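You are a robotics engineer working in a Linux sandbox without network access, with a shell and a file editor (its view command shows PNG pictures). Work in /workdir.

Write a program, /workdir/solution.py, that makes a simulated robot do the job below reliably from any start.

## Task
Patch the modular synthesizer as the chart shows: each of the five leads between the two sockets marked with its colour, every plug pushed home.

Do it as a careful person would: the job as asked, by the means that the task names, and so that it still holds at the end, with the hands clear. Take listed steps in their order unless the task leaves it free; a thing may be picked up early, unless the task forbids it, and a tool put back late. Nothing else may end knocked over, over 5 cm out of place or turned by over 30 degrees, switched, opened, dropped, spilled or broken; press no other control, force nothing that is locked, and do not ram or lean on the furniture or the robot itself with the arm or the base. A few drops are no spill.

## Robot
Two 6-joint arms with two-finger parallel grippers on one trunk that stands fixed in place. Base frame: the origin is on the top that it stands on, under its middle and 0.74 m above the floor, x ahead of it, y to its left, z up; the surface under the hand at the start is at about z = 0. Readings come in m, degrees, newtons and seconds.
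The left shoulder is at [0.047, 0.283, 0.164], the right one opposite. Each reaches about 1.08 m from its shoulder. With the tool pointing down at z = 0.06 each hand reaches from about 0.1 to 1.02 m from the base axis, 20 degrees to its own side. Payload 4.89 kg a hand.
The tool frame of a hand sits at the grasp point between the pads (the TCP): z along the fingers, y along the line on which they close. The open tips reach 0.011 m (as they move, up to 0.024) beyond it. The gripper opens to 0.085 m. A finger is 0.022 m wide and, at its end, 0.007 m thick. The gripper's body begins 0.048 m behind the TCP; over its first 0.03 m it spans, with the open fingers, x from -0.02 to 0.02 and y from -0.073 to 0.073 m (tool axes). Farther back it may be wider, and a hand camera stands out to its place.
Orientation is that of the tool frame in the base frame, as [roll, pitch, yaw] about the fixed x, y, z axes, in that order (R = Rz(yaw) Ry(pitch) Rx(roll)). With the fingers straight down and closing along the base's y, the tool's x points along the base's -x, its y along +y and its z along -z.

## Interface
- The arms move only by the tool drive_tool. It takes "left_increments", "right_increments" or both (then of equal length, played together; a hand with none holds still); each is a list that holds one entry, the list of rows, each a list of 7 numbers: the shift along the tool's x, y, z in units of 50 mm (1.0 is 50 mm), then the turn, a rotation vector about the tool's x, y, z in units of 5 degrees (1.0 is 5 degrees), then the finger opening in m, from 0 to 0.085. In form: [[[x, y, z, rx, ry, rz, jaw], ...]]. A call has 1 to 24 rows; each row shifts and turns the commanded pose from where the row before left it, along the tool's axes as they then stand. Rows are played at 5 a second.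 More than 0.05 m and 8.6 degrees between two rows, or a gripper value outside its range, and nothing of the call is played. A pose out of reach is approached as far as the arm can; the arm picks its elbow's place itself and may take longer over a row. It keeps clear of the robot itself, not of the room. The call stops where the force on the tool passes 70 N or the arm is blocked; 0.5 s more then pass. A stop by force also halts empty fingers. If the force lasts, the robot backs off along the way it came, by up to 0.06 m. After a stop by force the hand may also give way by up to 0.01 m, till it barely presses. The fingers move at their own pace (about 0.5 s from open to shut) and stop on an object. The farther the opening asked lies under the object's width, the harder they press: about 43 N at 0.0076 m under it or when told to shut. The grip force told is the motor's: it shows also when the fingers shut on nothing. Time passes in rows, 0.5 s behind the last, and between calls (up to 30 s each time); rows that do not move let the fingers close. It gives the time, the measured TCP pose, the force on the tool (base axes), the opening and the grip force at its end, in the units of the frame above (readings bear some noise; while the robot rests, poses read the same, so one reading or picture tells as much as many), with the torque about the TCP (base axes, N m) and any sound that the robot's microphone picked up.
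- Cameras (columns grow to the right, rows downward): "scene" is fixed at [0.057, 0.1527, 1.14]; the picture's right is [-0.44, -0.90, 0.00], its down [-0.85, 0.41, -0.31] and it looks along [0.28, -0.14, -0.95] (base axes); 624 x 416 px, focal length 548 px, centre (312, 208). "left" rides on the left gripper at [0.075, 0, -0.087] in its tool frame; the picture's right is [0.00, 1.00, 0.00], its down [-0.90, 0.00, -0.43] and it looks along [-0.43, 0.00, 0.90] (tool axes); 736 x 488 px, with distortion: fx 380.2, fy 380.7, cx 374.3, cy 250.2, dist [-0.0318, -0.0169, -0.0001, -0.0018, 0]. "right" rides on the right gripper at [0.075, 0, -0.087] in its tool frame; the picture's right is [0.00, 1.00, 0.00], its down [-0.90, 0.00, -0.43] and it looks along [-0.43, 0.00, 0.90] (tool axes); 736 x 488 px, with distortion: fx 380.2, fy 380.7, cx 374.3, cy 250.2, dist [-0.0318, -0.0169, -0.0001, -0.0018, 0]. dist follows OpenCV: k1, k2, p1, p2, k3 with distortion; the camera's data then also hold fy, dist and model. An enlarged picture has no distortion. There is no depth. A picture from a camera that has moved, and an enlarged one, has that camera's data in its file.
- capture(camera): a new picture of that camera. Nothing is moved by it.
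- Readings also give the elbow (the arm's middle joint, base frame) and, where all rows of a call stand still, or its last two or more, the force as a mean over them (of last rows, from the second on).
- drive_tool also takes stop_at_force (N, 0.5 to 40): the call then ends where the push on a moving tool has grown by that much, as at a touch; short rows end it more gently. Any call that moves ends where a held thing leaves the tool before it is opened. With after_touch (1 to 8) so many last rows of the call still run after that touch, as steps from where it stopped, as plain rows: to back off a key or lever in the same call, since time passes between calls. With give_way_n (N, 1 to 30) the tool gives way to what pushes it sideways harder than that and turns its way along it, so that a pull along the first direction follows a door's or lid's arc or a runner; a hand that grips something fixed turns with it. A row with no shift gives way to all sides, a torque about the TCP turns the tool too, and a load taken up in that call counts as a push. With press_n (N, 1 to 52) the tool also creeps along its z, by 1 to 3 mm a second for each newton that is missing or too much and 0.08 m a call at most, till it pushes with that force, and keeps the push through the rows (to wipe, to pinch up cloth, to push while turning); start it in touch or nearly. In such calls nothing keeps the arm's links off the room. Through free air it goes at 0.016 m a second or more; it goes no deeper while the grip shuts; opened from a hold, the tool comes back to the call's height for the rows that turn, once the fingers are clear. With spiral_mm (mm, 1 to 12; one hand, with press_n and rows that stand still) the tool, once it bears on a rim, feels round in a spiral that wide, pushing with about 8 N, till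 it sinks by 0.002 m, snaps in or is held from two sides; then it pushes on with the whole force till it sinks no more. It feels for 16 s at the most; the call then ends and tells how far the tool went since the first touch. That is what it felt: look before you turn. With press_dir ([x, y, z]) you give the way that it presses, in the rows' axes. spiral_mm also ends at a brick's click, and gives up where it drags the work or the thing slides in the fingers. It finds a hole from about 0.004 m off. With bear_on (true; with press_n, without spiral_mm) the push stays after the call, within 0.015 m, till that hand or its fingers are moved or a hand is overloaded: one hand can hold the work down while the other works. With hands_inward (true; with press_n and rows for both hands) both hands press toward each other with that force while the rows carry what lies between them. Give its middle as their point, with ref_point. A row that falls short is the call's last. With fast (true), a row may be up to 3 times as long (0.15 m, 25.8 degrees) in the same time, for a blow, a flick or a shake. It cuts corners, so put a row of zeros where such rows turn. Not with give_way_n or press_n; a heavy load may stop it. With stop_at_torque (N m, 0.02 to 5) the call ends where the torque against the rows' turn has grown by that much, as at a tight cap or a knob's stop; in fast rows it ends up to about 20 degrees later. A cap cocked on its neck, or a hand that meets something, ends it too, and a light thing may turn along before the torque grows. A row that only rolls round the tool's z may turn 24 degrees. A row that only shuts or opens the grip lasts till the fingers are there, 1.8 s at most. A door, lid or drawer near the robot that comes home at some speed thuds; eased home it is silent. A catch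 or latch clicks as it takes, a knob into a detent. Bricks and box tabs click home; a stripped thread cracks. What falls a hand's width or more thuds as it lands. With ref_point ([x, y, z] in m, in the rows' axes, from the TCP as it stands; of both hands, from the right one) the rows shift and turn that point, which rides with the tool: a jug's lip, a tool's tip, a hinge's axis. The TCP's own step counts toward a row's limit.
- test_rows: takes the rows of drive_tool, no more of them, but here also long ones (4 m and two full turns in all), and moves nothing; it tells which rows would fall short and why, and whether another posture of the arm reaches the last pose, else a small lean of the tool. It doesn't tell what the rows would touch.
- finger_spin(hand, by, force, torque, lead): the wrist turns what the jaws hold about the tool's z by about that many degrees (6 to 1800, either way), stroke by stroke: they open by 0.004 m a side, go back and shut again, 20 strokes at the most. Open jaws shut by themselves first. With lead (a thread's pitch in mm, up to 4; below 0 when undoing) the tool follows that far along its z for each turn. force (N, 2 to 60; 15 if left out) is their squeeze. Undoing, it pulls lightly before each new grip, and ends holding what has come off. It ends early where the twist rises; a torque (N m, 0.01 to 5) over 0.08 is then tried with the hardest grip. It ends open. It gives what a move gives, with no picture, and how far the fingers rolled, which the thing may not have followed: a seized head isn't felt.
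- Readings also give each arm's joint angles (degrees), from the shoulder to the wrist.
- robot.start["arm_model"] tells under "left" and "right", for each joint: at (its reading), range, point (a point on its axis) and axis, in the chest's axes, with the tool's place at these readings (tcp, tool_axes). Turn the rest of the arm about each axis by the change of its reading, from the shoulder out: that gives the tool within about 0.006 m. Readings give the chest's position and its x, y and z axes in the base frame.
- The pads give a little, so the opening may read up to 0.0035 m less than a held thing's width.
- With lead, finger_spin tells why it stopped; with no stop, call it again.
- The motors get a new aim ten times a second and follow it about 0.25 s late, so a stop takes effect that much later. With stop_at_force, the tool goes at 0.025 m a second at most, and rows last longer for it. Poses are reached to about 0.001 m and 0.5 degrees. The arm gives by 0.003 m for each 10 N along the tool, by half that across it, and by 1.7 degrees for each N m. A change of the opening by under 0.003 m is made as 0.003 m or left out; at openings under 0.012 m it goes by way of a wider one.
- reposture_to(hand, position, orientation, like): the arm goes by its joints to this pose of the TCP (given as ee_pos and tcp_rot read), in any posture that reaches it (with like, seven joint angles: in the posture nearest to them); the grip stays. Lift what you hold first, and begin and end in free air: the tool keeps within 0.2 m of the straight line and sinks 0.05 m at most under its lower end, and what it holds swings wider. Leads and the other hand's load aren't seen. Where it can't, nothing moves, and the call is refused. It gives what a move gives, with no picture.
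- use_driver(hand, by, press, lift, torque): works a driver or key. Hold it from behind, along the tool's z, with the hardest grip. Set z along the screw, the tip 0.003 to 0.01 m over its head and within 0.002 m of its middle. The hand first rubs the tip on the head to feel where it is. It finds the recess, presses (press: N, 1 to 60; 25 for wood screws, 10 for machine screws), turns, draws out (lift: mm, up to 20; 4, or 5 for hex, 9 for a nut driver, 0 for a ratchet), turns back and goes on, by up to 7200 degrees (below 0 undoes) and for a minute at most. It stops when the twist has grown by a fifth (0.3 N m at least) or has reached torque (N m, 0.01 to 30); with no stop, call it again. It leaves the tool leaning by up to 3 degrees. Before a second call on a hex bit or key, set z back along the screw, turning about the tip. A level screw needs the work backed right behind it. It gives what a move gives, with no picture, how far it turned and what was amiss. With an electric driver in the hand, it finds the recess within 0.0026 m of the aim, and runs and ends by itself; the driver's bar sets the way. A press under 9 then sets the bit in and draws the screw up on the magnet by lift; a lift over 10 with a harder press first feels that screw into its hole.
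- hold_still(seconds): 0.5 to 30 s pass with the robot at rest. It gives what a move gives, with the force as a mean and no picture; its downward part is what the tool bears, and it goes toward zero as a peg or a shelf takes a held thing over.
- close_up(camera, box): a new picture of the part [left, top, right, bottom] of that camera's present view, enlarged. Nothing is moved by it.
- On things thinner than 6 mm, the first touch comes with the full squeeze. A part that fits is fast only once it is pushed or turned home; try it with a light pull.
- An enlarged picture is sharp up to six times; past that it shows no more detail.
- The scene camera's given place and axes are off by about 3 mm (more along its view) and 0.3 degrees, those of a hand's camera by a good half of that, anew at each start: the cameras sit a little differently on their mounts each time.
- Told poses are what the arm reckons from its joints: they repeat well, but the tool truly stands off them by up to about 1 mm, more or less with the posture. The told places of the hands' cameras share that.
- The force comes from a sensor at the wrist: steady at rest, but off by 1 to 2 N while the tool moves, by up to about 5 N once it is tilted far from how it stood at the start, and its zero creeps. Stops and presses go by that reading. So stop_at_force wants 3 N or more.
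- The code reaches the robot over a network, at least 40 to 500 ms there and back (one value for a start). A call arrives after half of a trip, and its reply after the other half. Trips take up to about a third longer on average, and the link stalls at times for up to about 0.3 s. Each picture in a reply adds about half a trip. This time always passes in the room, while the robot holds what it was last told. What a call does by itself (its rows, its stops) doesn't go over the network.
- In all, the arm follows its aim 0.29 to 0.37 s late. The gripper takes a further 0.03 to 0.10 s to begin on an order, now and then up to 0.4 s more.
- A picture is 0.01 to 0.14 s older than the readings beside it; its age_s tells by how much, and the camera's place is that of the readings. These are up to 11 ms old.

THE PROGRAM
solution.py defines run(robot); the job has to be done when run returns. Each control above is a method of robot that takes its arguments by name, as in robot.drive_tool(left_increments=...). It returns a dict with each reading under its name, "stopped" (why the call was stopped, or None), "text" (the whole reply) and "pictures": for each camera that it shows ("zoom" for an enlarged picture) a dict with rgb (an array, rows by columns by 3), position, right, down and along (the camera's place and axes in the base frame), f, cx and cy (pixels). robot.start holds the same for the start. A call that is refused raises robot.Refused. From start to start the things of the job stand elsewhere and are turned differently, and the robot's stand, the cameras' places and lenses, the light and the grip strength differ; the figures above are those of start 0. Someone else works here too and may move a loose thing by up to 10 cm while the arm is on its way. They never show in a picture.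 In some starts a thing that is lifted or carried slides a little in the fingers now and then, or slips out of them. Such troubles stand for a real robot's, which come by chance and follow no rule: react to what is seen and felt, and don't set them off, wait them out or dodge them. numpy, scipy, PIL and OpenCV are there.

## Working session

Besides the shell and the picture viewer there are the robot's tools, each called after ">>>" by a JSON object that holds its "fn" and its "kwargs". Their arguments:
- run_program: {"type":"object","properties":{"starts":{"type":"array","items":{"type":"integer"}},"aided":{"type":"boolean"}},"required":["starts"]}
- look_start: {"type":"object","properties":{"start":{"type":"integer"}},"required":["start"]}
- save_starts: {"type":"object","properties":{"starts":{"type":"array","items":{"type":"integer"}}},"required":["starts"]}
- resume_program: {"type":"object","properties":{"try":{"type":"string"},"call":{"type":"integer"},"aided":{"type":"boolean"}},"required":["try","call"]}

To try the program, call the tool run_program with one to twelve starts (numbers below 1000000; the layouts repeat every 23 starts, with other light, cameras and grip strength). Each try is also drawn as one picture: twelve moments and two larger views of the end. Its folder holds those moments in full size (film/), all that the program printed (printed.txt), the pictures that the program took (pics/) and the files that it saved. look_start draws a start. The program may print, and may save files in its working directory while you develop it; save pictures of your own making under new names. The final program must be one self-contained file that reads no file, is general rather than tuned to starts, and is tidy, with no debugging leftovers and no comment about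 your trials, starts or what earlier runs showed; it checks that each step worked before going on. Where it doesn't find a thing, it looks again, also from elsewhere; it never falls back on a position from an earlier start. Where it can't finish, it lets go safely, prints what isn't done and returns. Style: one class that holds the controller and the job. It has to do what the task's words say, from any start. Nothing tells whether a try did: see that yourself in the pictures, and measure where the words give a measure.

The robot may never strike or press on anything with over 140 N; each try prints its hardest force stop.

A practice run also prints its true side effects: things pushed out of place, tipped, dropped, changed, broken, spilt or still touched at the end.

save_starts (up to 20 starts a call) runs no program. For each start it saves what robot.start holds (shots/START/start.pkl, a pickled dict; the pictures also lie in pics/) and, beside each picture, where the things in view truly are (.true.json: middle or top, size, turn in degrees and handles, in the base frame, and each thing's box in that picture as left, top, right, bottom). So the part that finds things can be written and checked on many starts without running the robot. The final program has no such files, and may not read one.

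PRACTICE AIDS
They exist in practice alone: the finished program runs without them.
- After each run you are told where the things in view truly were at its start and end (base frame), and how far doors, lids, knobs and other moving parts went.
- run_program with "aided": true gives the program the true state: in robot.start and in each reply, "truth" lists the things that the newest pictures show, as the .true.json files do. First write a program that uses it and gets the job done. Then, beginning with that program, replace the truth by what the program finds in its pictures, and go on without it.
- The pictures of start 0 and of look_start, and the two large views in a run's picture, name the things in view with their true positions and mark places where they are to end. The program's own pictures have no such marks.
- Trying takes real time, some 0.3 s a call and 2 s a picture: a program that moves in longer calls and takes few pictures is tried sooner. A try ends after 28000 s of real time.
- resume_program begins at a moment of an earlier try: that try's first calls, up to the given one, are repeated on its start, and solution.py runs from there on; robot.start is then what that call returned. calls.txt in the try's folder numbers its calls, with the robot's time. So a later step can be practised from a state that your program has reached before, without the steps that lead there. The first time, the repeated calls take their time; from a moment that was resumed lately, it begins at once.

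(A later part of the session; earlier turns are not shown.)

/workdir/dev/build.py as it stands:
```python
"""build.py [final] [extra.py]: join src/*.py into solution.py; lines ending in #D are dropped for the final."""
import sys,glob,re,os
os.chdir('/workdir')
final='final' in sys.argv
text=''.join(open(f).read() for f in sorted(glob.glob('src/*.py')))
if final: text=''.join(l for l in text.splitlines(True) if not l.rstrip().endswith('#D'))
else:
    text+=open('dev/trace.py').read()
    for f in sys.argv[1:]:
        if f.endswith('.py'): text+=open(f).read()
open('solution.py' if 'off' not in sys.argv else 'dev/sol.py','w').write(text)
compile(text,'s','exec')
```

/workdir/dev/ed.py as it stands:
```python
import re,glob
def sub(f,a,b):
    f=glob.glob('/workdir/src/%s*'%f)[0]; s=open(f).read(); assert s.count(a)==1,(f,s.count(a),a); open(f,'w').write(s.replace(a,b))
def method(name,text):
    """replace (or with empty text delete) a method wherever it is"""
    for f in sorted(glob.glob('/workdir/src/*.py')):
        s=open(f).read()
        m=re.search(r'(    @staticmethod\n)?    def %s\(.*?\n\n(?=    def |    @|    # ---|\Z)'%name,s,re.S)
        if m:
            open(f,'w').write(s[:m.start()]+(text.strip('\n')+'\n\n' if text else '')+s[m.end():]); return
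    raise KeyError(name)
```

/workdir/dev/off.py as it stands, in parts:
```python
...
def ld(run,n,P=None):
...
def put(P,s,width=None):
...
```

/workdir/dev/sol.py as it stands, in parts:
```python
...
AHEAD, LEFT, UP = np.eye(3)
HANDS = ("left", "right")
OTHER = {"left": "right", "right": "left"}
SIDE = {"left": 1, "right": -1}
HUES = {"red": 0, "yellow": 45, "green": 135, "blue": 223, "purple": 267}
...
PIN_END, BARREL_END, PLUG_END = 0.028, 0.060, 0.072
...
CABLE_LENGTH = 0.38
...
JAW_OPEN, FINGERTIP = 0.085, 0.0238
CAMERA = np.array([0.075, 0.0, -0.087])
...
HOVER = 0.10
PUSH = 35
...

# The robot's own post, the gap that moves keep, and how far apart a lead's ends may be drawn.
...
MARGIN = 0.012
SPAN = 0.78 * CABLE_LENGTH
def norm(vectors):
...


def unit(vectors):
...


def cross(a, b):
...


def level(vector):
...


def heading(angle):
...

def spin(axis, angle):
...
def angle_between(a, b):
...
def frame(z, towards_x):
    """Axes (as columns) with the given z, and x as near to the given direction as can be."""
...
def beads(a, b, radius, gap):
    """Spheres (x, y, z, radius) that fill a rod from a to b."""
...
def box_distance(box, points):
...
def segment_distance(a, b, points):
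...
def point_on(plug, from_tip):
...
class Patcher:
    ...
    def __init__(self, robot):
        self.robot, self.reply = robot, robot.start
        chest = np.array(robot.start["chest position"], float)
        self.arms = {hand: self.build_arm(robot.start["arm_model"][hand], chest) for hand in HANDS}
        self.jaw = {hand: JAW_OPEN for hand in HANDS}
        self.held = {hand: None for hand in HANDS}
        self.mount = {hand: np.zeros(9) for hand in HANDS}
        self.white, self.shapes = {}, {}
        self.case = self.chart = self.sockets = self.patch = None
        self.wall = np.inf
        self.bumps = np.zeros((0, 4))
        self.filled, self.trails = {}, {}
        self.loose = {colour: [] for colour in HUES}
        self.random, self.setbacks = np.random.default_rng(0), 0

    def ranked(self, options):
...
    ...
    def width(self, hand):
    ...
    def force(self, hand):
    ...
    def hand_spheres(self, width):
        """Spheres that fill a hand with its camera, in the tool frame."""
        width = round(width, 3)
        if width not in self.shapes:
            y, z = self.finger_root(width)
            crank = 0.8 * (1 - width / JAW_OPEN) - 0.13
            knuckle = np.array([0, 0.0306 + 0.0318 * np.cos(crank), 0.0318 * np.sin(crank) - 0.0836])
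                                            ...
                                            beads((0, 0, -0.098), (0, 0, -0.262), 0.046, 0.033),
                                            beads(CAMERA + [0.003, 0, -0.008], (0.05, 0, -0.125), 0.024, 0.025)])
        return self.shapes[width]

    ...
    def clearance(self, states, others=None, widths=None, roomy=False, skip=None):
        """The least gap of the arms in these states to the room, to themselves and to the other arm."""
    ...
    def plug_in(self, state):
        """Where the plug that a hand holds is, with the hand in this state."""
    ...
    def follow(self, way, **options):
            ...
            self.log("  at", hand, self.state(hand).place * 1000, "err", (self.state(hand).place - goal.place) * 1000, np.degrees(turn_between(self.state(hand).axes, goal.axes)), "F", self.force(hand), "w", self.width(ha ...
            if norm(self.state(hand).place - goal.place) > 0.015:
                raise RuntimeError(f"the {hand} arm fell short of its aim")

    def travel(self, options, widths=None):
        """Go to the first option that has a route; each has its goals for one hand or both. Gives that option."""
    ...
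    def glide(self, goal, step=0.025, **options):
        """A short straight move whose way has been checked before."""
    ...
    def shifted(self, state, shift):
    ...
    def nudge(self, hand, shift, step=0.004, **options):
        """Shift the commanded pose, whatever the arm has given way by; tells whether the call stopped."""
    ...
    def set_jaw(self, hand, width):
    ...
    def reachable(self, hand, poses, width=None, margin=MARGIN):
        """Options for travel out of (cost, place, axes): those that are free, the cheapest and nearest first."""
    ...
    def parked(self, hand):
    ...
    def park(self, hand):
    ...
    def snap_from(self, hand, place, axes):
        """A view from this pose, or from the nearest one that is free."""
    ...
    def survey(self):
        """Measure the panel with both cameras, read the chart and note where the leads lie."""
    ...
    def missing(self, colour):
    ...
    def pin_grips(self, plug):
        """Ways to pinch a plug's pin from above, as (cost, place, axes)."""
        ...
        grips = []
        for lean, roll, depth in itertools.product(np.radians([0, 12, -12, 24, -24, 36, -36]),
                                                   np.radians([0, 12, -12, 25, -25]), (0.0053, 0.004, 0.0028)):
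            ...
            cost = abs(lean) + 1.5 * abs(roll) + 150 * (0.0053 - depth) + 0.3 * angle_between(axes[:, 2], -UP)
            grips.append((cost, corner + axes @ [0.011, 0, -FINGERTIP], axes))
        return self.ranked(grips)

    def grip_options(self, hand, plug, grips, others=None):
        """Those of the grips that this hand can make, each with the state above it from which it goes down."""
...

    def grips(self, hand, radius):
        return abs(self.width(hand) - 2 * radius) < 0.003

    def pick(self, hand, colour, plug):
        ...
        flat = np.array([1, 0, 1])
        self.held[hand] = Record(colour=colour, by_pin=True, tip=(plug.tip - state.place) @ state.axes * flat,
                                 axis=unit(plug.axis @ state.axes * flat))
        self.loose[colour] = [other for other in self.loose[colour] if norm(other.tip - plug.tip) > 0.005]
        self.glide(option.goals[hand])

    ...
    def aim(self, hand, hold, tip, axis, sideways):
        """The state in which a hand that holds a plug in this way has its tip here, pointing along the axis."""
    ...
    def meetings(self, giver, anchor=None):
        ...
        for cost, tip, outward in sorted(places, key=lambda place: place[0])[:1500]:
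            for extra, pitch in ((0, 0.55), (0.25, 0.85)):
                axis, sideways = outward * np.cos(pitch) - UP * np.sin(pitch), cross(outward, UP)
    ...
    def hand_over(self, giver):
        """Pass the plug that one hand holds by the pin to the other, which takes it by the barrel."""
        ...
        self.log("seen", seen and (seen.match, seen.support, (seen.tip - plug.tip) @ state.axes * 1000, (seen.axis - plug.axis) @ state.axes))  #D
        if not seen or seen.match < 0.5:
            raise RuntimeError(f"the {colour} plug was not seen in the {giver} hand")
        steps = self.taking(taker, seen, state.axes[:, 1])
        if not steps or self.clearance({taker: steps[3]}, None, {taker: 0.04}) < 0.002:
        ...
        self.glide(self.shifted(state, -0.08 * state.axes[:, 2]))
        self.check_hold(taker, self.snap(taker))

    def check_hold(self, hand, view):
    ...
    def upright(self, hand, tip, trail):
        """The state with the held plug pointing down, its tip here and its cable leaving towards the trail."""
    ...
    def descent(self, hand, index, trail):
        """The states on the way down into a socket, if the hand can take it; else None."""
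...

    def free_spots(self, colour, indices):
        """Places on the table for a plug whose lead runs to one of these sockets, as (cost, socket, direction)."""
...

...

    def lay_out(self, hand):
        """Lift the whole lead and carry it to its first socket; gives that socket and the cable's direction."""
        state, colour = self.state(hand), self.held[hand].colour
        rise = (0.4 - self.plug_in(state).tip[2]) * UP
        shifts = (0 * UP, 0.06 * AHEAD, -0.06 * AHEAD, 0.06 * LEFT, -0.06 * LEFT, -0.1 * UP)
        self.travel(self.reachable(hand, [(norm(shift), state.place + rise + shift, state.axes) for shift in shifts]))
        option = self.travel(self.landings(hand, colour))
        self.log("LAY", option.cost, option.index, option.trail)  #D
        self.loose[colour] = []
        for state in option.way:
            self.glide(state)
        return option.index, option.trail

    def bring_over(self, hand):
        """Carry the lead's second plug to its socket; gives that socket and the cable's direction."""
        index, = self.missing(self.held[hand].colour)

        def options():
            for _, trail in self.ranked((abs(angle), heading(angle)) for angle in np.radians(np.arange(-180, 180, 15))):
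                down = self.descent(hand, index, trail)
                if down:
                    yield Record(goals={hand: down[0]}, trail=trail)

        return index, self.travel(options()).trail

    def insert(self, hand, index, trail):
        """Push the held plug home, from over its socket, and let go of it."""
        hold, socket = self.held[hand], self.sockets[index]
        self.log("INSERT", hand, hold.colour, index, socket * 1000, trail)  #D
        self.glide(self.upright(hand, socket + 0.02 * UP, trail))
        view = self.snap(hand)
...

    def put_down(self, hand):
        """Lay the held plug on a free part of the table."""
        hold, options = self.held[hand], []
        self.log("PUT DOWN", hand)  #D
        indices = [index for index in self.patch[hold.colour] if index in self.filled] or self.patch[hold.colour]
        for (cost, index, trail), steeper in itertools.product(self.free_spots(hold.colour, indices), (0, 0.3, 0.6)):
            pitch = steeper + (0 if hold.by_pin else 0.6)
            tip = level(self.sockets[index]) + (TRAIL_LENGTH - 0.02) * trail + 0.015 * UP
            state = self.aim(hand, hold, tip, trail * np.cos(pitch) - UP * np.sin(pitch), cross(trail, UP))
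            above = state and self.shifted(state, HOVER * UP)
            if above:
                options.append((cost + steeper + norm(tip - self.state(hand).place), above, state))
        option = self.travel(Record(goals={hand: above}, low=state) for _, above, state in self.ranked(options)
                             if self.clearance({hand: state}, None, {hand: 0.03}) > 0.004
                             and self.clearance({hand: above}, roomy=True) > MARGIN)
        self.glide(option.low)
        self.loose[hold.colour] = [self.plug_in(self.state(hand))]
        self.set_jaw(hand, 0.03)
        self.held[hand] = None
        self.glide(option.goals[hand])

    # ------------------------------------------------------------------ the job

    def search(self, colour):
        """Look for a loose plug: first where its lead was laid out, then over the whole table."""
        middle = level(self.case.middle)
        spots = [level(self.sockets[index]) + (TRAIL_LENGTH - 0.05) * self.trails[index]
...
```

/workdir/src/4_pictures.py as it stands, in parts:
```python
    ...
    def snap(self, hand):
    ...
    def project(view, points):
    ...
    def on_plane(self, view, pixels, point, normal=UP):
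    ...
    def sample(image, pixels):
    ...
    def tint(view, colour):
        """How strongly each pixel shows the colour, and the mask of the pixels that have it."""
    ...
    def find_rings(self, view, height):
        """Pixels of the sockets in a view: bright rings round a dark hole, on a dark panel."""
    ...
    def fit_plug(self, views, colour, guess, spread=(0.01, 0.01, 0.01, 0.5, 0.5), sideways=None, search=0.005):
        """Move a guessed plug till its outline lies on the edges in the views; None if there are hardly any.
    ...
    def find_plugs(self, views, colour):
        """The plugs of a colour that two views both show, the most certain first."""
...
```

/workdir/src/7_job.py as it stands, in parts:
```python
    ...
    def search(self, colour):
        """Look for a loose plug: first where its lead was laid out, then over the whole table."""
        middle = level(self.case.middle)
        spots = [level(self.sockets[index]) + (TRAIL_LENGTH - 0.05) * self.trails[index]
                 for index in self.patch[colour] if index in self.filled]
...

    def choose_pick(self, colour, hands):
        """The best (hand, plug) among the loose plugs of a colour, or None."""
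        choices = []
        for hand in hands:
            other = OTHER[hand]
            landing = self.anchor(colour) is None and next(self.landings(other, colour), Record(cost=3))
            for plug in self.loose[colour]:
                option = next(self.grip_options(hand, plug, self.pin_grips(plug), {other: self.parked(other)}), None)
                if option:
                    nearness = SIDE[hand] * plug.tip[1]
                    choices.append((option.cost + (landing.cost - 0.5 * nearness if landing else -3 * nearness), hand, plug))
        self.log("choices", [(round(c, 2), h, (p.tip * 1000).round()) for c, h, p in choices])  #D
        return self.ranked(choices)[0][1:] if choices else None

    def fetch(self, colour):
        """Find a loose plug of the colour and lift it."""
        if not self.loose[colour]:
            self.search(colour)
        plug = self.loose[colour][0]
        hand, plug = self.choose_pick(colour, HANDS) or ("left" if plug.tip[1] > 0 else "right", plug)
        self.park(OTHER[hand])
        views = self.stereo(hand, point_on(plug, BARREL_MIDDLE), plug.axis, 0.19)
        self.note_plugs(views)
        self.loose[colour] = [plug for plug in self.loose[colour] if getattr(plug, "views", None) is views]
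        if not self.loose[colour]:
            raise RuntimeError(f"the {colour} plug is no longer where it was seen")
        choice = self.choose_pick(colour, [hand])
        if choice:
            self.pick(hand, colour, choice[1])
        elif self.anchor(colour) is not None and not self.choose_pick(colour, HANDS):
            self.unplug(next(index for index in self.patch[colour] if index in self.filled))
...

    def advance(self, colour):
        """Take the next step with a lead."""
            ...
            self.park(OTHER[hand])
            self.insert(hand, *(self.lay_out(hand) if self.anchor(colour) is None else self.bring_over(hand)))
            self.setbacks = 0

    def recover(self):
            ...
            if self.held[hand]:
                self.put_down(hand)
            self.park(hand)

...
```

```bash
cd /workdir
cd src; PYTHONPATH=../dev python3 - <<'E'
from ed import *
sub('0',"PUSH = 35\n","PUSH, RIM_PUSH, SNAG = 36, 18, 4\n")
sub('0',"TRAIL_LENGTH = 0.29  # how far from its socket a lead that is laid out straight has its other plug\n",
"""
# Where a lead that is laid out from a socket may have its free pin: straight on, and to the side that it curls to.
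LANDINGS = np.array([[0.28, 0.0], [0.24, 0.055], [0.195, 0.11]])
""")
sub('2',"""(0.05, 0, -0.125), 0.024, 0.025)])""","""(0.05, 0, -0.125), 0.024, 0.025),
                                            beads((-0.042, 0, -0.09), (-0.042, 0, -0.115), 0.024, 0.025)])""")
sub('3','''            if norm(self.state(hand).place - goal.place) > 0.015:
                raise RuntimeError(f"the {hand} arm fell short of its aim")
''','''            if norm(self.state(hand).place - goal.place) > 0.015:
                raise RuntimeError(f"the {hand} arm fell short of its aim")
''')
sub('6',"np.radians([0, 12, -12, 24, -24, 36, -36])","np.radians([0, 10, -10, 20, -20, 34, -34])")
sub('6',"            grips.append((cost, corner","            cost += 2 * (lean < -0.4)  # leaves the other hand no room, but serves to lay the plug elsewhere\n            grips.append((cost, corner")
sub('6',"((0, 0.55), (0.25, 0.85))","((0, 0.55), (0.25, 0.85), (0.4, 0.25))")
sub('6','''        self.held[hand] = Record(colour=colour, by_pin=True, tip=(plug.tip - state.place) @ state.axes * flat,
                                 axis=unit(plug.axis @ state.axes * flat))
''','''        self.held[hand] = Record(colour=colour, by_pin=True, tip=(plug.tip - state.place) @ state.axes * flat,
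                                 axis=unit(plug.axis @ state.axes * flat))
        self.curls[colour] = self.curl(colour, plug)
''')
sub('6',"    def grips(self, hand, radius):",'''    def curl(self, colour, plug):
        """The side of a plug to which its lead curls: 1 for left, -1 for right, 0 if the other plug is unknown."""
        return np.sign(sum((other.tip - plug.tip) @ cross(UP, plug.axis) for other in self.loose[colour]))

    def grips(self, hand, radius):''')
sub('1',"self.filled, self.trails = {}, {}\n","self.filled, self.trails = {}, {}\n        self.curls = dict.fromkeys(HUES, 0)\n")
sub('6','''        if not seen or seen.match < 0.5:
            raise RuntimeError(f"the {colour} plug was not seen in the {giver} hand")
''','''        if not seen or seen.match < 0.6:
            seen = next((found for found in self.find_plugs(views, colour) if norm(found.tip - plug.tip) < 0.04), None)
        if not seen:
            raise RuntimeError(f"the {colour} plug was not seen in the {giver} hand")
''')
sub('6',"        self.check_hold(taker, self.snap(taker))\n","")
method('check_hold','''
    def check_hold(self, hand):
        """See where the plug sits in the fingers now."""
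        state, hold, view = self.state(hand), self.held[hand], self.snap(hand)
        seen = self.fit_plug([view], hold.colour, self.plug_in(state), (0.004, 0.0005, 0.001, 0.01, 0.03), state.axes[:, 1])
        self.log("hold", seen and (seen.match, seen.support, ((seen.tip - state.place) @ state.axes - hold.tip) * 1000, seen.axis @ state.axes - hold.axis))  #D
        if seen and seen.match > 0.6:
            hold.tip = (seen.tip - state.place) @ state.axes * [1, 0, 1]
            hold.axis = unit(seen.axis @ state.axes * [1, 0, 1])
''')
method('free_spots','''
    def covering(self, colour, ends):
        """How much a lead's loop would be in the way of the other leads' empty sockets; ends are (socket, trail)."""
        (a, a_trail), (b, b_trail) = ((self.sockets[index], trail) for index, trail in ends)
        for reach in np.arange(0.13, 0, -0.01):
            corners = np.array([a, a + reach * a_trail, b + reach * b_trail, b])
            if norm(np.diff(corners, axis=0)).sum() < 0.85 * CABLE_LENGTH:
                break
        empty = self.sockets[[index for name in HUES if name != colour for index in self.missing(name)]]
        gaps = np.min([segment_distance(*pair, empty) for pair in zip(corners, corners[1:])], axis=0)
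        return np.exp(-(gaps / 0.035) ** 2).sum()

    def crowding(self, colour, spot):
        """How hard a pin would be to reach at this place on the table."""
        others = [point_on(plug, np.linspace(0, 0.22, 23)) for name in HUES if name != colour for plug in self.loose[name]]
        limits = [box_distance(self.case, spot) - 0.08, box_distance(self.chart, spot) - 0.09, self.wall - 0.12 - spot[0],
                  norm(spot) - 0.26, 0.45 - abs(spot[1]),
                  *(norm(level(spot - arm.points[0])) - 0.24 for arm in self.arms.values()),
                  *(0.5 * (norm(level(points - spot)).min() - 0.05) for points in others)]
        return -15 * np.minimum(limits, 0).sum()

    def trail_options(self, colour, curl):
        """Ways to lay a lead out from one of its sockets onto the table, as (cost, socket, trail), the best first."""
        options = []
        for (index, mate), bearing in itertools.product(itertools.permutations(self.patch[colour]),
                                                        np.radians(np.arange(0, 360, 10))):
            trail, socket = heading(bearing), self.sockets[index]
            spots = level(socket) + LANDINGS @ [trail, curl * cross(trail, UP)]
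            cost = np.mean([self.crowding(colour, spot) for spot in spots])
            if cost < 1.2:
                cost += 0.3 * min(self.covering(colour, [(index, trail), (mate, heading(angle))])
                                  for angle in np.radians(np.arange(0, 360, 45)))
                cost += 0.3 * np.exp(-(segment_distance(socket, socket + 0.2 * trail, self.sockets[mate]) / 0.04) ** 2)
                cost += 0.5 * (index in self.trails and trail @ self.trails[index] > 0.99)
                options.append((cost, index, trail))
        return self.ranked(options)
''')
method('landings','''
    def landings(self, hand, colour, curl):
        """Options for bringing a hanging lead to one of its sockets so that its other plug comes to lie on free table."""
        others = {OTHER[hand]: self.parked(OTHER[hand])}
        for cost, index, trail in self.trail_options(colour, curl):
            way = [self.upright(hand, level(self.sockets[index]) + out * trail + height * UP, trail)
                   for out, height in ((0.22, 0.48), (0.22, 0.4), (0.21, 0.27), (0.12, 0.2))]
            way = way if way[0] else way[1:]
            down = all(way) and self.descent(hand, index, trail)
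            if (down and np.ptp([state.joints[5] for state in way + down]) < 1.5
                    and all(self.clearance({hand: state}, others) >= MARGIN for state in way)):
                yield Record(goals={hand: way[0]}, way=way[1:] + down[:1], index=index, trail=trail, cost=cost)
''')
method('lay_out','''
    def lay_out(self, hand):
        """Lift the whole lead and carry it to its first socket; gives that socket and the cable's direction."""
        state, colour = self.state(hand), self.held[hand].colour
        rise = (0.48 - self.plug_in(state).tip[2]) * UP
        shifts = (0 * UP, 0.06 * AHEAD, -0.06 * AHEAD, 0.06 * LEFT, -0.06 * LEFT, -0.08 * UP, -0.16 * UP)
        self.travel(self.reachable(hand, [(norm(shift), state.place + rise + shift, state.axes) for shift in shifts]))
        option = self.travel(self.landings(hand, colour, self.curls[colour]))
        self.log("LAY", option.cost, option.index, option.trail, self.curls[colour])  #D
        self.loose[colour] = []
        for state in option.way:
            self.glide(state)
        return option.index, option.trail
''')
method('bring_over','''
    def bring_over(self, hand):
        """Carry the lead's second plug to its socket; gives that socket and the cable's direction."""
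        colour = self.held[hand].colour
        first, index = sorted(self.patch[colour], key=lambda index: index not in self.filled)
        trails = [(self.covering(colour, [(first, self.trails[first]), (index, trail)])
                   + 0.3 * angle_between(trail, unit(self.sockets[first] - self.sockets[index] + 0.05 * self.trails[first])),
                   trail) for trail in map(heading, np.radians(np.arange(0, 360, 15)))]

        def options():
            for _, trail in self.ranked(trails):
                down = self.descent(hand, index, trail)
                if down:
                    yield Record(goals={hand: down[0]}, trail=trail)

        return index, self.travel(options()).trail
''')
method('insert','''
    def push_home(self, hand, index):
        """Push the held plug down into a socket step by step, easing off sideways; tells (snapped, depth)."""
        def depth():
            return (self.sockets[index] - self.plug_in(self.state(hand)).tip)[2]

        rest, snapped = self.force(hand), False
        self.nudge(hand, (depth() - 0.007) * UP, stop_at_force=8)
        trace = []  #D
        for _ in range(20):
            load = self.force(hand) - rest
            trace.append("%.0f:%.0f%s" % (depth() * 1000, load[2], "*" * snapped))  #D
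            if load[2] > (22 if snapped else RIM_PUSH if depth() < 0.01 else PUSH) or depth() > PIN_END + 0.007:
                break
            self.nudge(hand, level(load) * 0.00015 * (norm(level(load)) > 1.5) - 0.003 * UP, step=0.002)
            snapped |= "snap" in self.reply["text"]
        self.log("pushed", " ".join(trace), self.reply[hand + "_finger_force"])  #D
        reached = depth()
        self.nudge(hand, (self.force(hand) - rest) * [0.00015, 0.00015, 0.00028])
        return snapped, reached

    def insert(self, hand, index, trail):
        """Push the held plug home, from over its socket, and let go of it."""
        colour, socket = self.held[hand].colour, self.sockets[index]
        self.log("INSERT", hand, colour, index, socket * 1000, trail)  #D
        self.glide(self.upright(hand, socket + 0.02 * UP, trail))
        self.check_hold(hand)
        for offset in (0, 0.003, -0.003, 0.006, -0.006):
            self.glide(self.upright(hand, socket + 0.01 * UP + offset * trail, trail), step=0.01)
            snapped, depth = self.push_home(hand, index)
            if depth > 0.01:
                break
        if not snapped:
            self.nudge(hand, (max(depth, 0) + 0.02) * UP)
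            self.glide(self.shifted(self.state(hand), HOVER * UP))
            raise RuntimeError(f"the {colour} plug did not go home")
        self.set_jaw(hand, 0.028)
        self.held[hand] = None
        self.filled[index], self.trails[index] = colour, trail
        self.withdraw(hand, 0.035 * UP)
        self.standing(index, self.snap(hand))
        self.withdraw(hand, 0.03 * UP - 0.04 * trail)
        self.withdraw(hand, 0.14 * UP - 0.03 * trail)

    def withdraw(self, hand, shift):
        """Move the empty hand away from the panel gently; if a cable has caught on it, work it loose."""
        goal, axes = self.state(hand).place + shift, self.state(hand).axes
        for sidestep in ([0.03, 0, 0], [-0.03, 0.02, 0], [-0.03, -0.02, 0], [0.03, 0.03, 0], [0.03, -0.03, 0]):
            if not self.nudge(hand, goal - self.state(hand).place, step=0.005, stop_at_force=SNAG):
                return
            self.log("SNAG", self.force(hand), self.state(hand).place * 1000)  #D
            self.scene()  #D
            slack = self.shifted(self.state(hand), level(axes @ sidestep) - 0.02 * UP)
            if slack and self.clearance({hand: slack}) > 0.003:
                self.nudge(hand, slack.place - self.state(hand).place, step=0.005, stop_at_force=2 * SNAG)
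            self.set_jaw(hand, 0.078 - self.jaw[hand])
        raise RuntimeError(f"a cable holds the {hand} hand back")

    def standing(self, index, view):
        """How far a plug stands proud of its socket; None if the view doesn't show it there."""
        home = self.sockets[index] - PIN_END * UP
        seen = self.fit_plug([view], self.filled[index], Record(tip=home, axis=-UP), (0.005, 0.0007, 0.0007, 0.02, 0.02))
        self.log("standing", index, seen and (seen.match, seen.support, (seen.tip - home) * 1000))  #D
        return (seen.tip - home)[2] if seen and seen.match > 0.6 and seen.support >= 14 else None
''')
method('put_down','''
    def put_down(self, hand):
        """Lay the held plug on a free part of the table."""
        hold, now, options = self.held[hand], self.state(hand), []
        anchor = self.anchor(hold.colour)
        self.log("PUT DOWN", hand)  #D
        for x, y, steeper in itertools.product(np.arange(0.25, 0.56, 0.03), np.arange(-0.45, 0.46, 0.03), (0, 0.3, 0.6)):
            tip = np.array([x, y, 0.015])
            outward = unit(level(tip - (now.place + SIDE[hand] * 0.2 * AHEAD * 0 if False else self.case.middle if anchor is None else anchor)))
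            cost = self.crowding(hold.colour, level(tip)) + steeper + norm(tip - now.place)
            cost += sum(20 * max(0.09 - norm(level(other.tip - tip)), 0) for other in self.loose[hold.colour])
            if cost < 2.5 and (anchor is None or 0.2 < norm(tip - anchor) < SPAN + 0.02):
                pitch = steeper + (0 if hold.by_pin else 0.6)
                state = self.aim(hand, hold, tip, outward * np.cos(pitch) - UP * np.sin(pitch), cross(outward, UP))
                above = state and self.shifted(state, HOVER * UP)
                if above:
                    options.append((cost, above, state))
        option = self.travel(Record(goals={hand: above}, low=state) for _, above, state in self.ranked(options)
                             if self.clearance({hand: state}, None, {hand: 0.03}) > 0.004
                             and self.clearance({hand: above}, roomy=True) > MARGIN)
        self.glide(option.low)
        self.loose[hold.colour] = [self.plug_in(self.state(hand))]
        self.set_jaw(hand, 0.03)
        self.held[hand] = None
        self.glide(option.goals[hand])
'''.replace("now.place + SIDE[hand] * 0.2 * AHEAD * 0 if False else ",""))
sub('7',"level(self.sockets[index]) + (TRAIL_LENGTH - 0.05) * self.trails[index]","level(self.sockets[index]) + 0.22 * self.trails[index]")
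method('choose_pick','''
    def choose_pick(self, colour, hands):
        """The best (hand, plug) among the loose plugs of a colour, or None."""
        choices = []
        for hand, plug in itertools.product(hands, self.loose[colour]):
            other = OTHER[hand]
            option = next(self.grip_options(hand, plug, self.pin_grips(plug), {other: self.parked(other)}), None)
            if not option:
                continue
            cost = option.cost - 3 * SIDE[hand] * plug.tip[1]
            if self.anchor(colour) is None:
                landing = next(self.landings(other, colour, self.curl(colour, plug)), Record(cost=2))
                cost += 2 * landing.cost + 2.5 * SIDE[hand] * plug.tip[1]
            choices.append((cost, hand, plug))
        self.log("choices", [(round(c, 2), h, (p.tip * 1000).round()) for c, h, p in choices])  #D
        return self.ranked(choices)[0][1:] if choices else None

    def covered(self, index):
        """Look straight down at a socket; gives the points of any cable that runs over it, at the panel's height."""
        socket = self.sockets[index]
        hand = "left" if socket[1] > self.case.middle[1] else "right"
        self.park(OTHER[hand])
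        poses = [(abs(turn), socket + 0.29 * UP - axes @ CAMERA, axes) for turn in np.radians([0, 45, -45, 90, -90])
                 for axes in [frame(-UP, spin(UP, turn) @ -AHEAD)]]
        self.travel(self.reachable(hand, poses, JAW_OPEN), {hand: JAW_OPEN})
        view = self.snap(hand)
        points = socket + np.array([[x, y, 0] for x, y in itertools.product(np.arange(-0.03, 0.0301, 0.001), repeat=2)])
        shown = sum(self.sample(self.tint(view, colour).mask, self.project(view, points)) for colour in HUES) > 0.5
        self.log("COVER", index, norm(points[shown] - socket).min() * 1000 if shown.any() else None)  #D
''')
sub('7','''        if not self.loose[colour]:
            self.search(colour)
''','''        for index in self.missing(colour) if self.filled else []:
            self.covered(index)
        if not self.loose[colour]:
            self.search(colour)
''')
s=open('7_job.py').read()
s=s[:s.index("    def advance(self")]+'''    def next_lead(self):
        """The lead to go on with: one that is begun, else the one that is the least in the others' way."""
        options = []
        for colour in HUES:
            if self.missing(colour):
                begun = self.anchor(colour) is not None
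                costs = [] if begun else [option[0] for curl in (1, -1) for option in self.trail_options(colour, curl)]
                options.append((min(costs, default=2) - 4 * begun + 3 * (self.failures[colour] // 4), colour))
        self.log("order", [(round(c, 2), n) for c, n in options])  #D
        return min(options)[1] if options else None

    def patch_one(self, colour):
        """Bring one plug of a lead into its socket."""
        self.fetch(colour)
        for hand in HANDS:
            if self.held[hand] and self.held[hand].by_pin:
                self.hand_over(hand)
        hand = next(hand for hand in HANDS if self.held[hand])
        self.park(OTHER[hand])
        self.insert(hand, *(self.lay_out(hand) if self.anchor(colour) is None else self.bring_over(hand)))

    def inspect(self):
        """Look the finished patch over; sockets that turn out empty are taken off the list of those filled."""
        doubtful = set(self.filled)
        for bearing, index in itertools.product((0, 0.7, -0.7, 1.4, -1.4), sorted(doubtful)):
            if index not in doubtful:
                continue
            hand = "left" if self.sockets[index][1] > self.case.middle[1] else "right"
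            self.park(OTHER[hand])
            axes = frame(0.3 * heading(bearing) - UP, -heading(bearing))
            view = self.snap_from(hand, self.sockets[index] - 0.17 * axes[:, 2] + 0.03 * axes[:, 0], axes)
            rings = self.on_plane(view, self.find_rings(view, self.sockets[0][2]), self.sockets[0])
            for other in sorted(doubtful):
                proud = self.standing(other, view) if norm(self.sockets[other] - self.sockets[index]) < 0.1 else None
                if proud is not None and proud < 0.002:
                    doubtful.remove(other)
                elif proud is None and np.any(norm(rings - self.sockets[other]) < 0.003):
                    doubtful.remove(other)
                    self.loose[self.filled.pop(other)] = []
        self.log("INSPECT", doubtful, len(self.filled))  #D

    def recover(self):
        """After a setback, get the hands free and clear."""
        for hand in HANDS:
            hold = self.held[hand]
            if hold and self.width(hand) < 0.002:
                self.held[hand], self.loose[hold.colour] = None, []
            if self.state(hand).place[2] < 0.12:
                self.glide(self.shifted(self.state(hand), 0.08 * UP))
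        for hand in sorted(HANDS, key=lambda hand: bool(self.held[hand])):
            if self.held[hand]:
                self.put_down(hand)
            self.park(hand)

    def attempt(self, step, *arguments):
        try:
            step(*arguments)
            return True
        except (RuntimeError, self.robot.Refused) as setback:
            print(f"{self.reply['time_s']:.0f} s: {str(setback)[:70]}")
            self.log("SETBACK", setback)  #D
            self.scene()  #D
            self.setbacks += 1
            return False

    def run(self):
        self.survey()
        for _ in range(22):
            colour = self.next_lead()
            if not colour:
                self.attempt(self.inspect)
                colour = self.next_lead()
            if not colour:
                break
            if self.attempt(self.patch_one, colour):
                self.setbacks = 0
            else:
                self.failures[colour] += 1
                any(self.attempt(self.recover) for _ in range(4))
        any(self.attempt(self.recover) for _ in range(4))
        self.scene()  #D
'''
open('7_job.py','w').write(s)
sub('1',"        self.curls = dict.fromkeys(HUES, 0)\n","        self.curls, self.failures = dict.fromkeys(HUES, 0), dict.fromkeys(HUES, 0)\n")
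E
cd ..; python3 dev/build.py off; cd dev; python3 - <<'E'
from off import *
for run in ('013_start0','013_start8','013_start11'):
    P,v=ld(run,15)
    for h in HANDS: put(P,P.parked(h),.085)
    t=time.time()
    for _ in range(5):
        c=P.next_lead()
        ch=P.choose_pick(c,HANDS)
        o=next(P.landings(OTHER[ch[0]],c,P.curl(c,ch[1])))
        print(c,ch[0],o.cost,o.index,o.trail)
        for i in P.patch[c]: P.filled[i]=c
        P.loose[c]=[]
    print(time.time()-t)
E
```

```text
order [(np.float64(0.2), 'red'), (np.float64(0.66), 'yellow'), (np.float64(0.44), 'green'), (np.float64(0.58), 'blue'), (np.float64(0.09), 'purple')]
choices [(np.float64(0.29), 'left', array([ 399., -223.,    7.])), (np.float64(0.54), 'left', array([ 446., -221.,    7.])), (np.float64(0.64), 'right', array([ 399., -223.,    7.])), (np.float64(1.0), 'right', array([ 446., -221.,    7.]))]
purple left 0.08998683555058526 1 [-0. -1.  0.]
order [(np.float64(0.2), 'red'), (np.float64(0.49), 'yellow'), (np.float64(0.0), 'green'), (np.float64(0.58), 'blue')]
choices [(np.float64(-0.1), 'left', array([472., 261.,   7.])), (np.float64(-0.11), 'left', array([516., 240.,   7.])), (np.float64(0.72), 'right', array([472., 261.,   7.])), (np.float64(1.27), 'right', array([516., 240.,   7.]))]
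green left 0.004078975815059241 2 [-0.17 -0.98  0.  ]
order [(np.float64(0.09), 'red'), (np.float64(0.37), 'yellow'), (np.float64(0.44), 'blue')]
choices [(np.float64(0.92), 'left', array([182., 109.,   7.])), (np.float64(0.24), 'right', array([182., 109.,   7.]))]
red right 0.09300101899907376 12 [0.34 0.94 0.  ]
order [(np.float64(0.19), 'yellow'), (np.float64(0.07), 'blue')]
choices [(np.float64(1.18), 'left', array([ 111., -188.,    7.])), (np.float64(2.05), 'left', array([ 155., -170.,    7.])), (np.float64(0.27), 'right', array([ 111., -188.,    7.])), (np.float64(0.97), 'right', array([ 155., -170.,    7.]))]
blue right 0.06947313839612225 9 [0.64 0.77 0.  ]
order [(np.float64(0.0), 'yellow')]
choices [(np.float64(-0.1), 'left', array([307., 197.,   7.])), (np.float64(0.16), 'left', array([260., 207.,   7.])), (np.float64(0.1), 'right', array([307., 197.,   7.])), (np.float64(0.1), 'right', array([260., 207.,   7.]))]
yellow left 3.378263788878056e-15 4 [-0.34 -0.94  0.  ]
4.963927268981934
order [(np.float64(0.23), 'red'), (np.float64(0.66), 'yellow'), (np.float64(0.37), 'green'), (np.float64(0.6), 'blue'), (np.float64(0.09), 'purple')]
choices [(np.float64(0.32), 'left', array([ 458., -267.,    7.])), (np.float64(0.72), 'right', array([ 458., -267.,    7.]))]
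purple left 0.09129679982005293 0 [-0. -1.  0.]
order [(np.float64(0.23), 'red'), (np.float64(0.53), 'yellow'), (np.float64(0.0), 'green'), (np.float64(0.6), 'blue')]
choices [(np.float64(-0.09), 'left', array([471., 242.,   7.])), (np.float64(-0.1), 'left', array([515., 222.,   7.])), (np.float64(0.58), 'right', array([471., 242.,   7.])), (np.float64(0.96), 'right', array([515., 222.,   7.]))]
green left 0.00425846931280576 1 [-0.17 -0.98  0.  ]
order [(np.float64(0.09), 'red'), (np.float64(0.43), 'yellow'), (np.float64(0.55), 'blue')]
choices [(np.float64(1.88), 'left', array([239., 185.,   7.])), (np.float64(0.46), 'left', array([286., 193.,   7.])), (np.float64(1.22), 'right', array([239., 185.,   7.])), (np.float64(0.51), 'right', array([286., 193.,   7.]))]
red left 0.16731069070538712 10 [0.64 0.77 0.  ]
order [(np.float64(0.19), 'yellow'), (np.float64(0.18), 'blue')]
choices [(np.float64(2.29), 'left', array([534., 162.,  54.])), (np.float64(2.63), 'right', array([534., 162.,  54.])), (np.float64(0.63), 'right', array([ 270., -305.,    7.]))]
blue right 0.18264608608445174 9 [0.64 0.77 0.  ]
order [(np.float64(0.0), 'yellow')]
choices [(np.float64(0.16), 'left', array([337., 252.,   7.])), (np.float64(-0.13), 'left', array([384., 258.,   7.])), (np.float64(0.35), 'right', array([337., 252.,   7.])), (np.float64(0.13), 'right', array([384., 258.,   7.]))]
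yellow left 3.665069554034028e-15 4 [-0.34 -0.94  0.  ]
4.95279335975647
order [(np.float64(0.29), 'red'), (np.float64(0.8), 'yellow'), (np.float64(0.37), 'green'), (np.float64(0.76), 'blue'), (np.float64(0.09), 'purple')]
choices [(np.float64(0.4), 'left', array([ 454., -243.,    7.])), (np.float64(0.29), 'left', array([ 411., -222.,    7.])), (np.float64(0.45), 'right', array([ 454., -243.,    7.])), (np.float64(0.66), 'right', array([ 411., -222.,    7.]))]
purple left 0.08861668046988337 1 [-0. -1.  0.]
order [(np.float64(0.29), 'red'), (np.float64(0.54), 'yellow'), (np.float64(0.0), 'green'), (np.float64(0.76), 'blue')]
choices [(np.float64(-0.14), 'left', array([430., 342.,   7.])), (np.float64(-0.15), 'left', array([471., 317.,   7.])), (np.float64(0.75), 'right', array([430., 342.,   7.])), (np.float64(0.77), 'right', array([471., 317.,   7.]))]
green left 0.003964445958826319 2 [-0.17 -0.98  0.  ]
order [(np.float64(0.09), 'red'), (np.float64(0.47), 'yellow'), (np.float64(0.63), 'blue')]
choices [(np.float64(1.72), 'left', array([247., 254.,   7.])), (np.float64(1.75), 'left', array([295., 256.,   7.])), (np.float64(1.34), 'right', array([247., 254.,   7.])), (np.float64(0.54), 'right', array([295., 256.,   7.]))]
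red right 0.09140120378393467 12 [0.64 0.77 0.  ]
order [(np.float64(0.27), 'yellow'), (np.float64(0.26), 'blue')]
choices [(np.float64(1.57), 'left', array([ 326., -244.,    7.])), (np.float64(0.45), 'right', array([ 326., -244.,    7.]))]
blue right 0.2845306253690081 9 [0.5  0.87 0.  ]
order [(np.float64(0.0), 'yellow')]
choices [(np.float64(-0.09), 'left', array([336., 314.,   7.])), (np.float64(-0.16), 'left', array([383., 320.,   7.])), (np.float64(0.68), 'right', array([336., 314.,   7.])), (np.float64(0.39), 'right', array([383., 320.,   7.]))]
yellow left 2.7729855042321107e-15 4 [-0.34 -0.94  0.  ]
4.588654041290283
```

```bash
cd /workdir && ls && wc -l src/*.py && cat dev/build.py && cat dev/e6.py && cat src/0_head.py src/1_init.py
```

```text
dev
pics
runs
shots
solution.py
src
start0
  125 src/0_head.py
   26 src/1_init.py
  128 src/2_arms.py
  185 src/3_motion.py
  374 src/4_pictures.py
  100 src/5_looking.py
  402 src/6_hands.py
  152 src/7_job.py
    3 src/9_run.py
 1495 total
"""build.py [final] [extra.py]: join src/*.py into solution.py; lines ending in #D are dropped for the final."""
import sys,glob,re,os
os.chdir('/workdir')
final='final' in sys.argv
text=''.join(open(f).read() for f in sorted(glob.glob('src/*.py')))
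if final: text=''.join(l for l in text.splitlines(True) if not l.rstrip().endswith('#D'))
else:
    text+=open('dev/trace.py').read()
    for f in sys.argv[1:]:
        if f.endswith('.py'): text+=open(f).read()
open('solution.py' if 'off' not in sys.argv else 'dev/sol.py','w').write(text)
compile(text,'s','exec')
def run(robot):
    import traceback
    p=Patcher(robot); t=_time.time()
    try: p.run()
    except Exception as e: print(repr(e)[:200]); p.log(traceback.format_exc())
    print(p.filled, round(_time.time()-t))
"""Patch a modular synthesizer as its chart shows.

One hand lifts a plug by its pin, the other takes it over by the barrel and pushes it into its socket.
Lengths are in metres, angles in radians and forces in newtons, in the robot's base frame.
"""
import itertools
from types import SimpleNamespace as Record

import cv2
import numpy as np
from scipy.ndimage import gaussian_filter1d, map_coordinates
from scipy.optimize import least_squares
from scipy.spatial.distance import cdist
from scipy.spatial.transform import Rotation

AHEAD, LEFT, UP = np.eye(3)
HANDS = ("left", "right")
OTHER = {"left": "right", "right": "left"}
SIDE = {"left": 1, "right": -1}
HUES = {"red": 0, "yellow": 45, "green": 135, "blue": 223, "purple": 267}

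# A plug, measured back from the tip of its pin, and its cable.
PIN_END, BARREL_END, PLUG_END = 0.028, 0.060, 0.072
BARREL_MIDDLE = (PIN_END + BARREL_END) / 2
PIN_RADIUS, BARREL_RADIUS = 0.0032, 0.007
CABLE_LENGTH = 0.38
EDGE_INSET = 0.5  # pixels by which shading and rounded rims draw the coloured edge in

# The synthesizer's case around its sockets, and the chart's stand.
CASE_HEIGHT, KNOB_BEHIND = 0.058, 0.041
CASE_FRONT, CASE_BACK, CASE_SIDE = 0.026, 0.085, 0.051
CHART_WIDTH, CHART_HEIGHT = 0.42, 0.265

# The gripper, in its tool frame.
JAW_OPEN, FINGERTIP = 0.085, 0.0238
CAMERA = np.array([0.075, 0.0, -0.087])

# How a plug is held for plugging in: by the barrel, leaning so that the cable passes the palm.
BARREL_HOLD = Record(by_pin=False, tip=np.array([0.0139, 0.0, 0.0641]), axis=np.array([np.sin(0.26), 0.0, np.cos(0.26)]))
HOVER = 0.10
PUSH, RIM_PUSH, SNAG = 36, 18, 4

# Where a lead that is laid out from a socket may have its free pin: straight on, and to the side that it curls to.
LANDINGS = np.array([[0.28, 0.0], [0.24, 0.055], [0.195, 0.11]])

# The robot's own post, the gap that moves keep, and how far apart a lead's ends may be drawn.
POLE = Record(middle=0.6 * UP, axes=np.eye(3), half=np.array([0.05, 0.05, 0.6]))
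POLE_BEADS = np.array([[0, 0, z, 0.05] for z in np.arange(0, 1, 0.04)])
MARGIN = 0.012
SPAN = 0.78 * CABLE_LENGTH


def norm(vectors):
    return np.sqrt(np.sum(np.square(vectors), axis=-1))


def unit(vectors):
    return np.asarray(vectors, float) / np.maximum(norm(vectors), 1e-12)[..., None]


def cross(a, b):
    return np.array([a[1] * b[2] - a[2] * b[1], a[2] * b[0] - a[0] * b[2], a[0] * b[1] - a[1] * b[0]])


def level(vector):
    return np.asarray(vector) * [1, 1, 0]


def heading(angle):
    return np.array([np.cos(angle), np.sin(angle), 0.0])


def spin(axis, angle):
    x, y, z = axis
    skew = np.array([[0, -z, y], [z, 0, -x], [-y, x, 0]])
    return np.eye(3) + np.sin(angle) * skew + (1 - np.cos(angle)) * (skew @ skew)


def turn_about(axis, a, b):
    """The angle about the axis that leads from direction a to direction b."""
    return np.arctan2(axis @ cross(a, b), a @ b - (a @ axis) * (b @ axis))


def angle_between(a, b):
    return np.arccos(np.clip(a @ b, -1, 1))


def turn_between(axes_a, axes_b):
    return np.arccos(np.clip((np.sum(axes_a * axes_b) - 1) / 2, -1, 1))


def frame(z, towards_x):
    """Axes (as columns) with the given z, and x as near to the given direction as can be."""
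    z = unit(z)
    x = unit(towards_x - z * (z @ towards_x))
    return np.column_stack([x, cross(z, x), z])


def beads(a, b, radius, gap):
    """Spheres (x, y, z, radius) that fill a rod from a to b."""
    count = int(np.ceil(norm(np.subtract(b, a)) / gap)) + 1
    return np.column_stack([np.linspace(a, b, count), np.full(count, radius)])


def box_distance(box, points):
    excess = np.abs((points - box.middle) @ box.axes) - box.half
    return norm(np.maximum(excess, 0)) + np.minimum(excess.max(axis=-1), 0)


def box_hides(box, eye, points):
    start, step = (eye - box.middle) @ box.axes, (points - eye) @ box.axes + 1e-12
    a, b = (-box.half - start) / step, (box.half - start) / step
    enter, leave = np.minimum(a, b).max(axis=-1), np.maximum(a, b).min(axis=-1)
    return (enter < leave) & (enter < 1) & (leave > 0)


def segment_distance(a, b, points):
    share = np.clip((points - a) @ (b - a) / max((b - a) @ (b - a), 1e-12), 0, 1)
    return norm(points - a - share[..., None] * (b - a))


def point_on(plug, from_tip):
    return plug.tip - np.multiply.outer(from_tip, plug.axis)


class Patcher:
    """The controller of the two arms, and the job.

    A step that doesn't work out raises RuntimeError; the job then takes stock and tries again.
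    """

    def __init__(self, robot):
        self.robot, self.reply = robot, robot.start
        chest = np.array(robot.start["chest position"], float)
        self.arms = {hand: self.build_arm(robot.start["arm_model"][hand], chest) for hand in HANDS}
        self.jaw = {hand: JAW_OPEN for hand in HANDS}
        self.held = {hand: None for hand in HANDS}
        self.mount = {hand: np.zeros(9) for hand in HANDS}
        self.white, self.shapes = {}, {}
        self.case = self.chart = self.sockets = self.patch = None
        self.wall = np.inf
        self.bumps = np.zeros((0, 4))
        self.filled, self.trails = {}, {}
        self.curls, self.failures = dict.fromkeys(HUES, 0), dict.fromkeys(HUES, 0)
        self.loose = {colour: [] for colour in HUES}
        self.random, self.setbacks = np.random.default_rng(0), 0

    def ranked(self, options):
        """Options (cost, ...) from the cheapest on; after setbacks chance has a say, so that a retry differs."""
        return sorted(options, key=lambda option: option[0] + 0.15 * min(self.setbacks, 5) * self.random.random())
```

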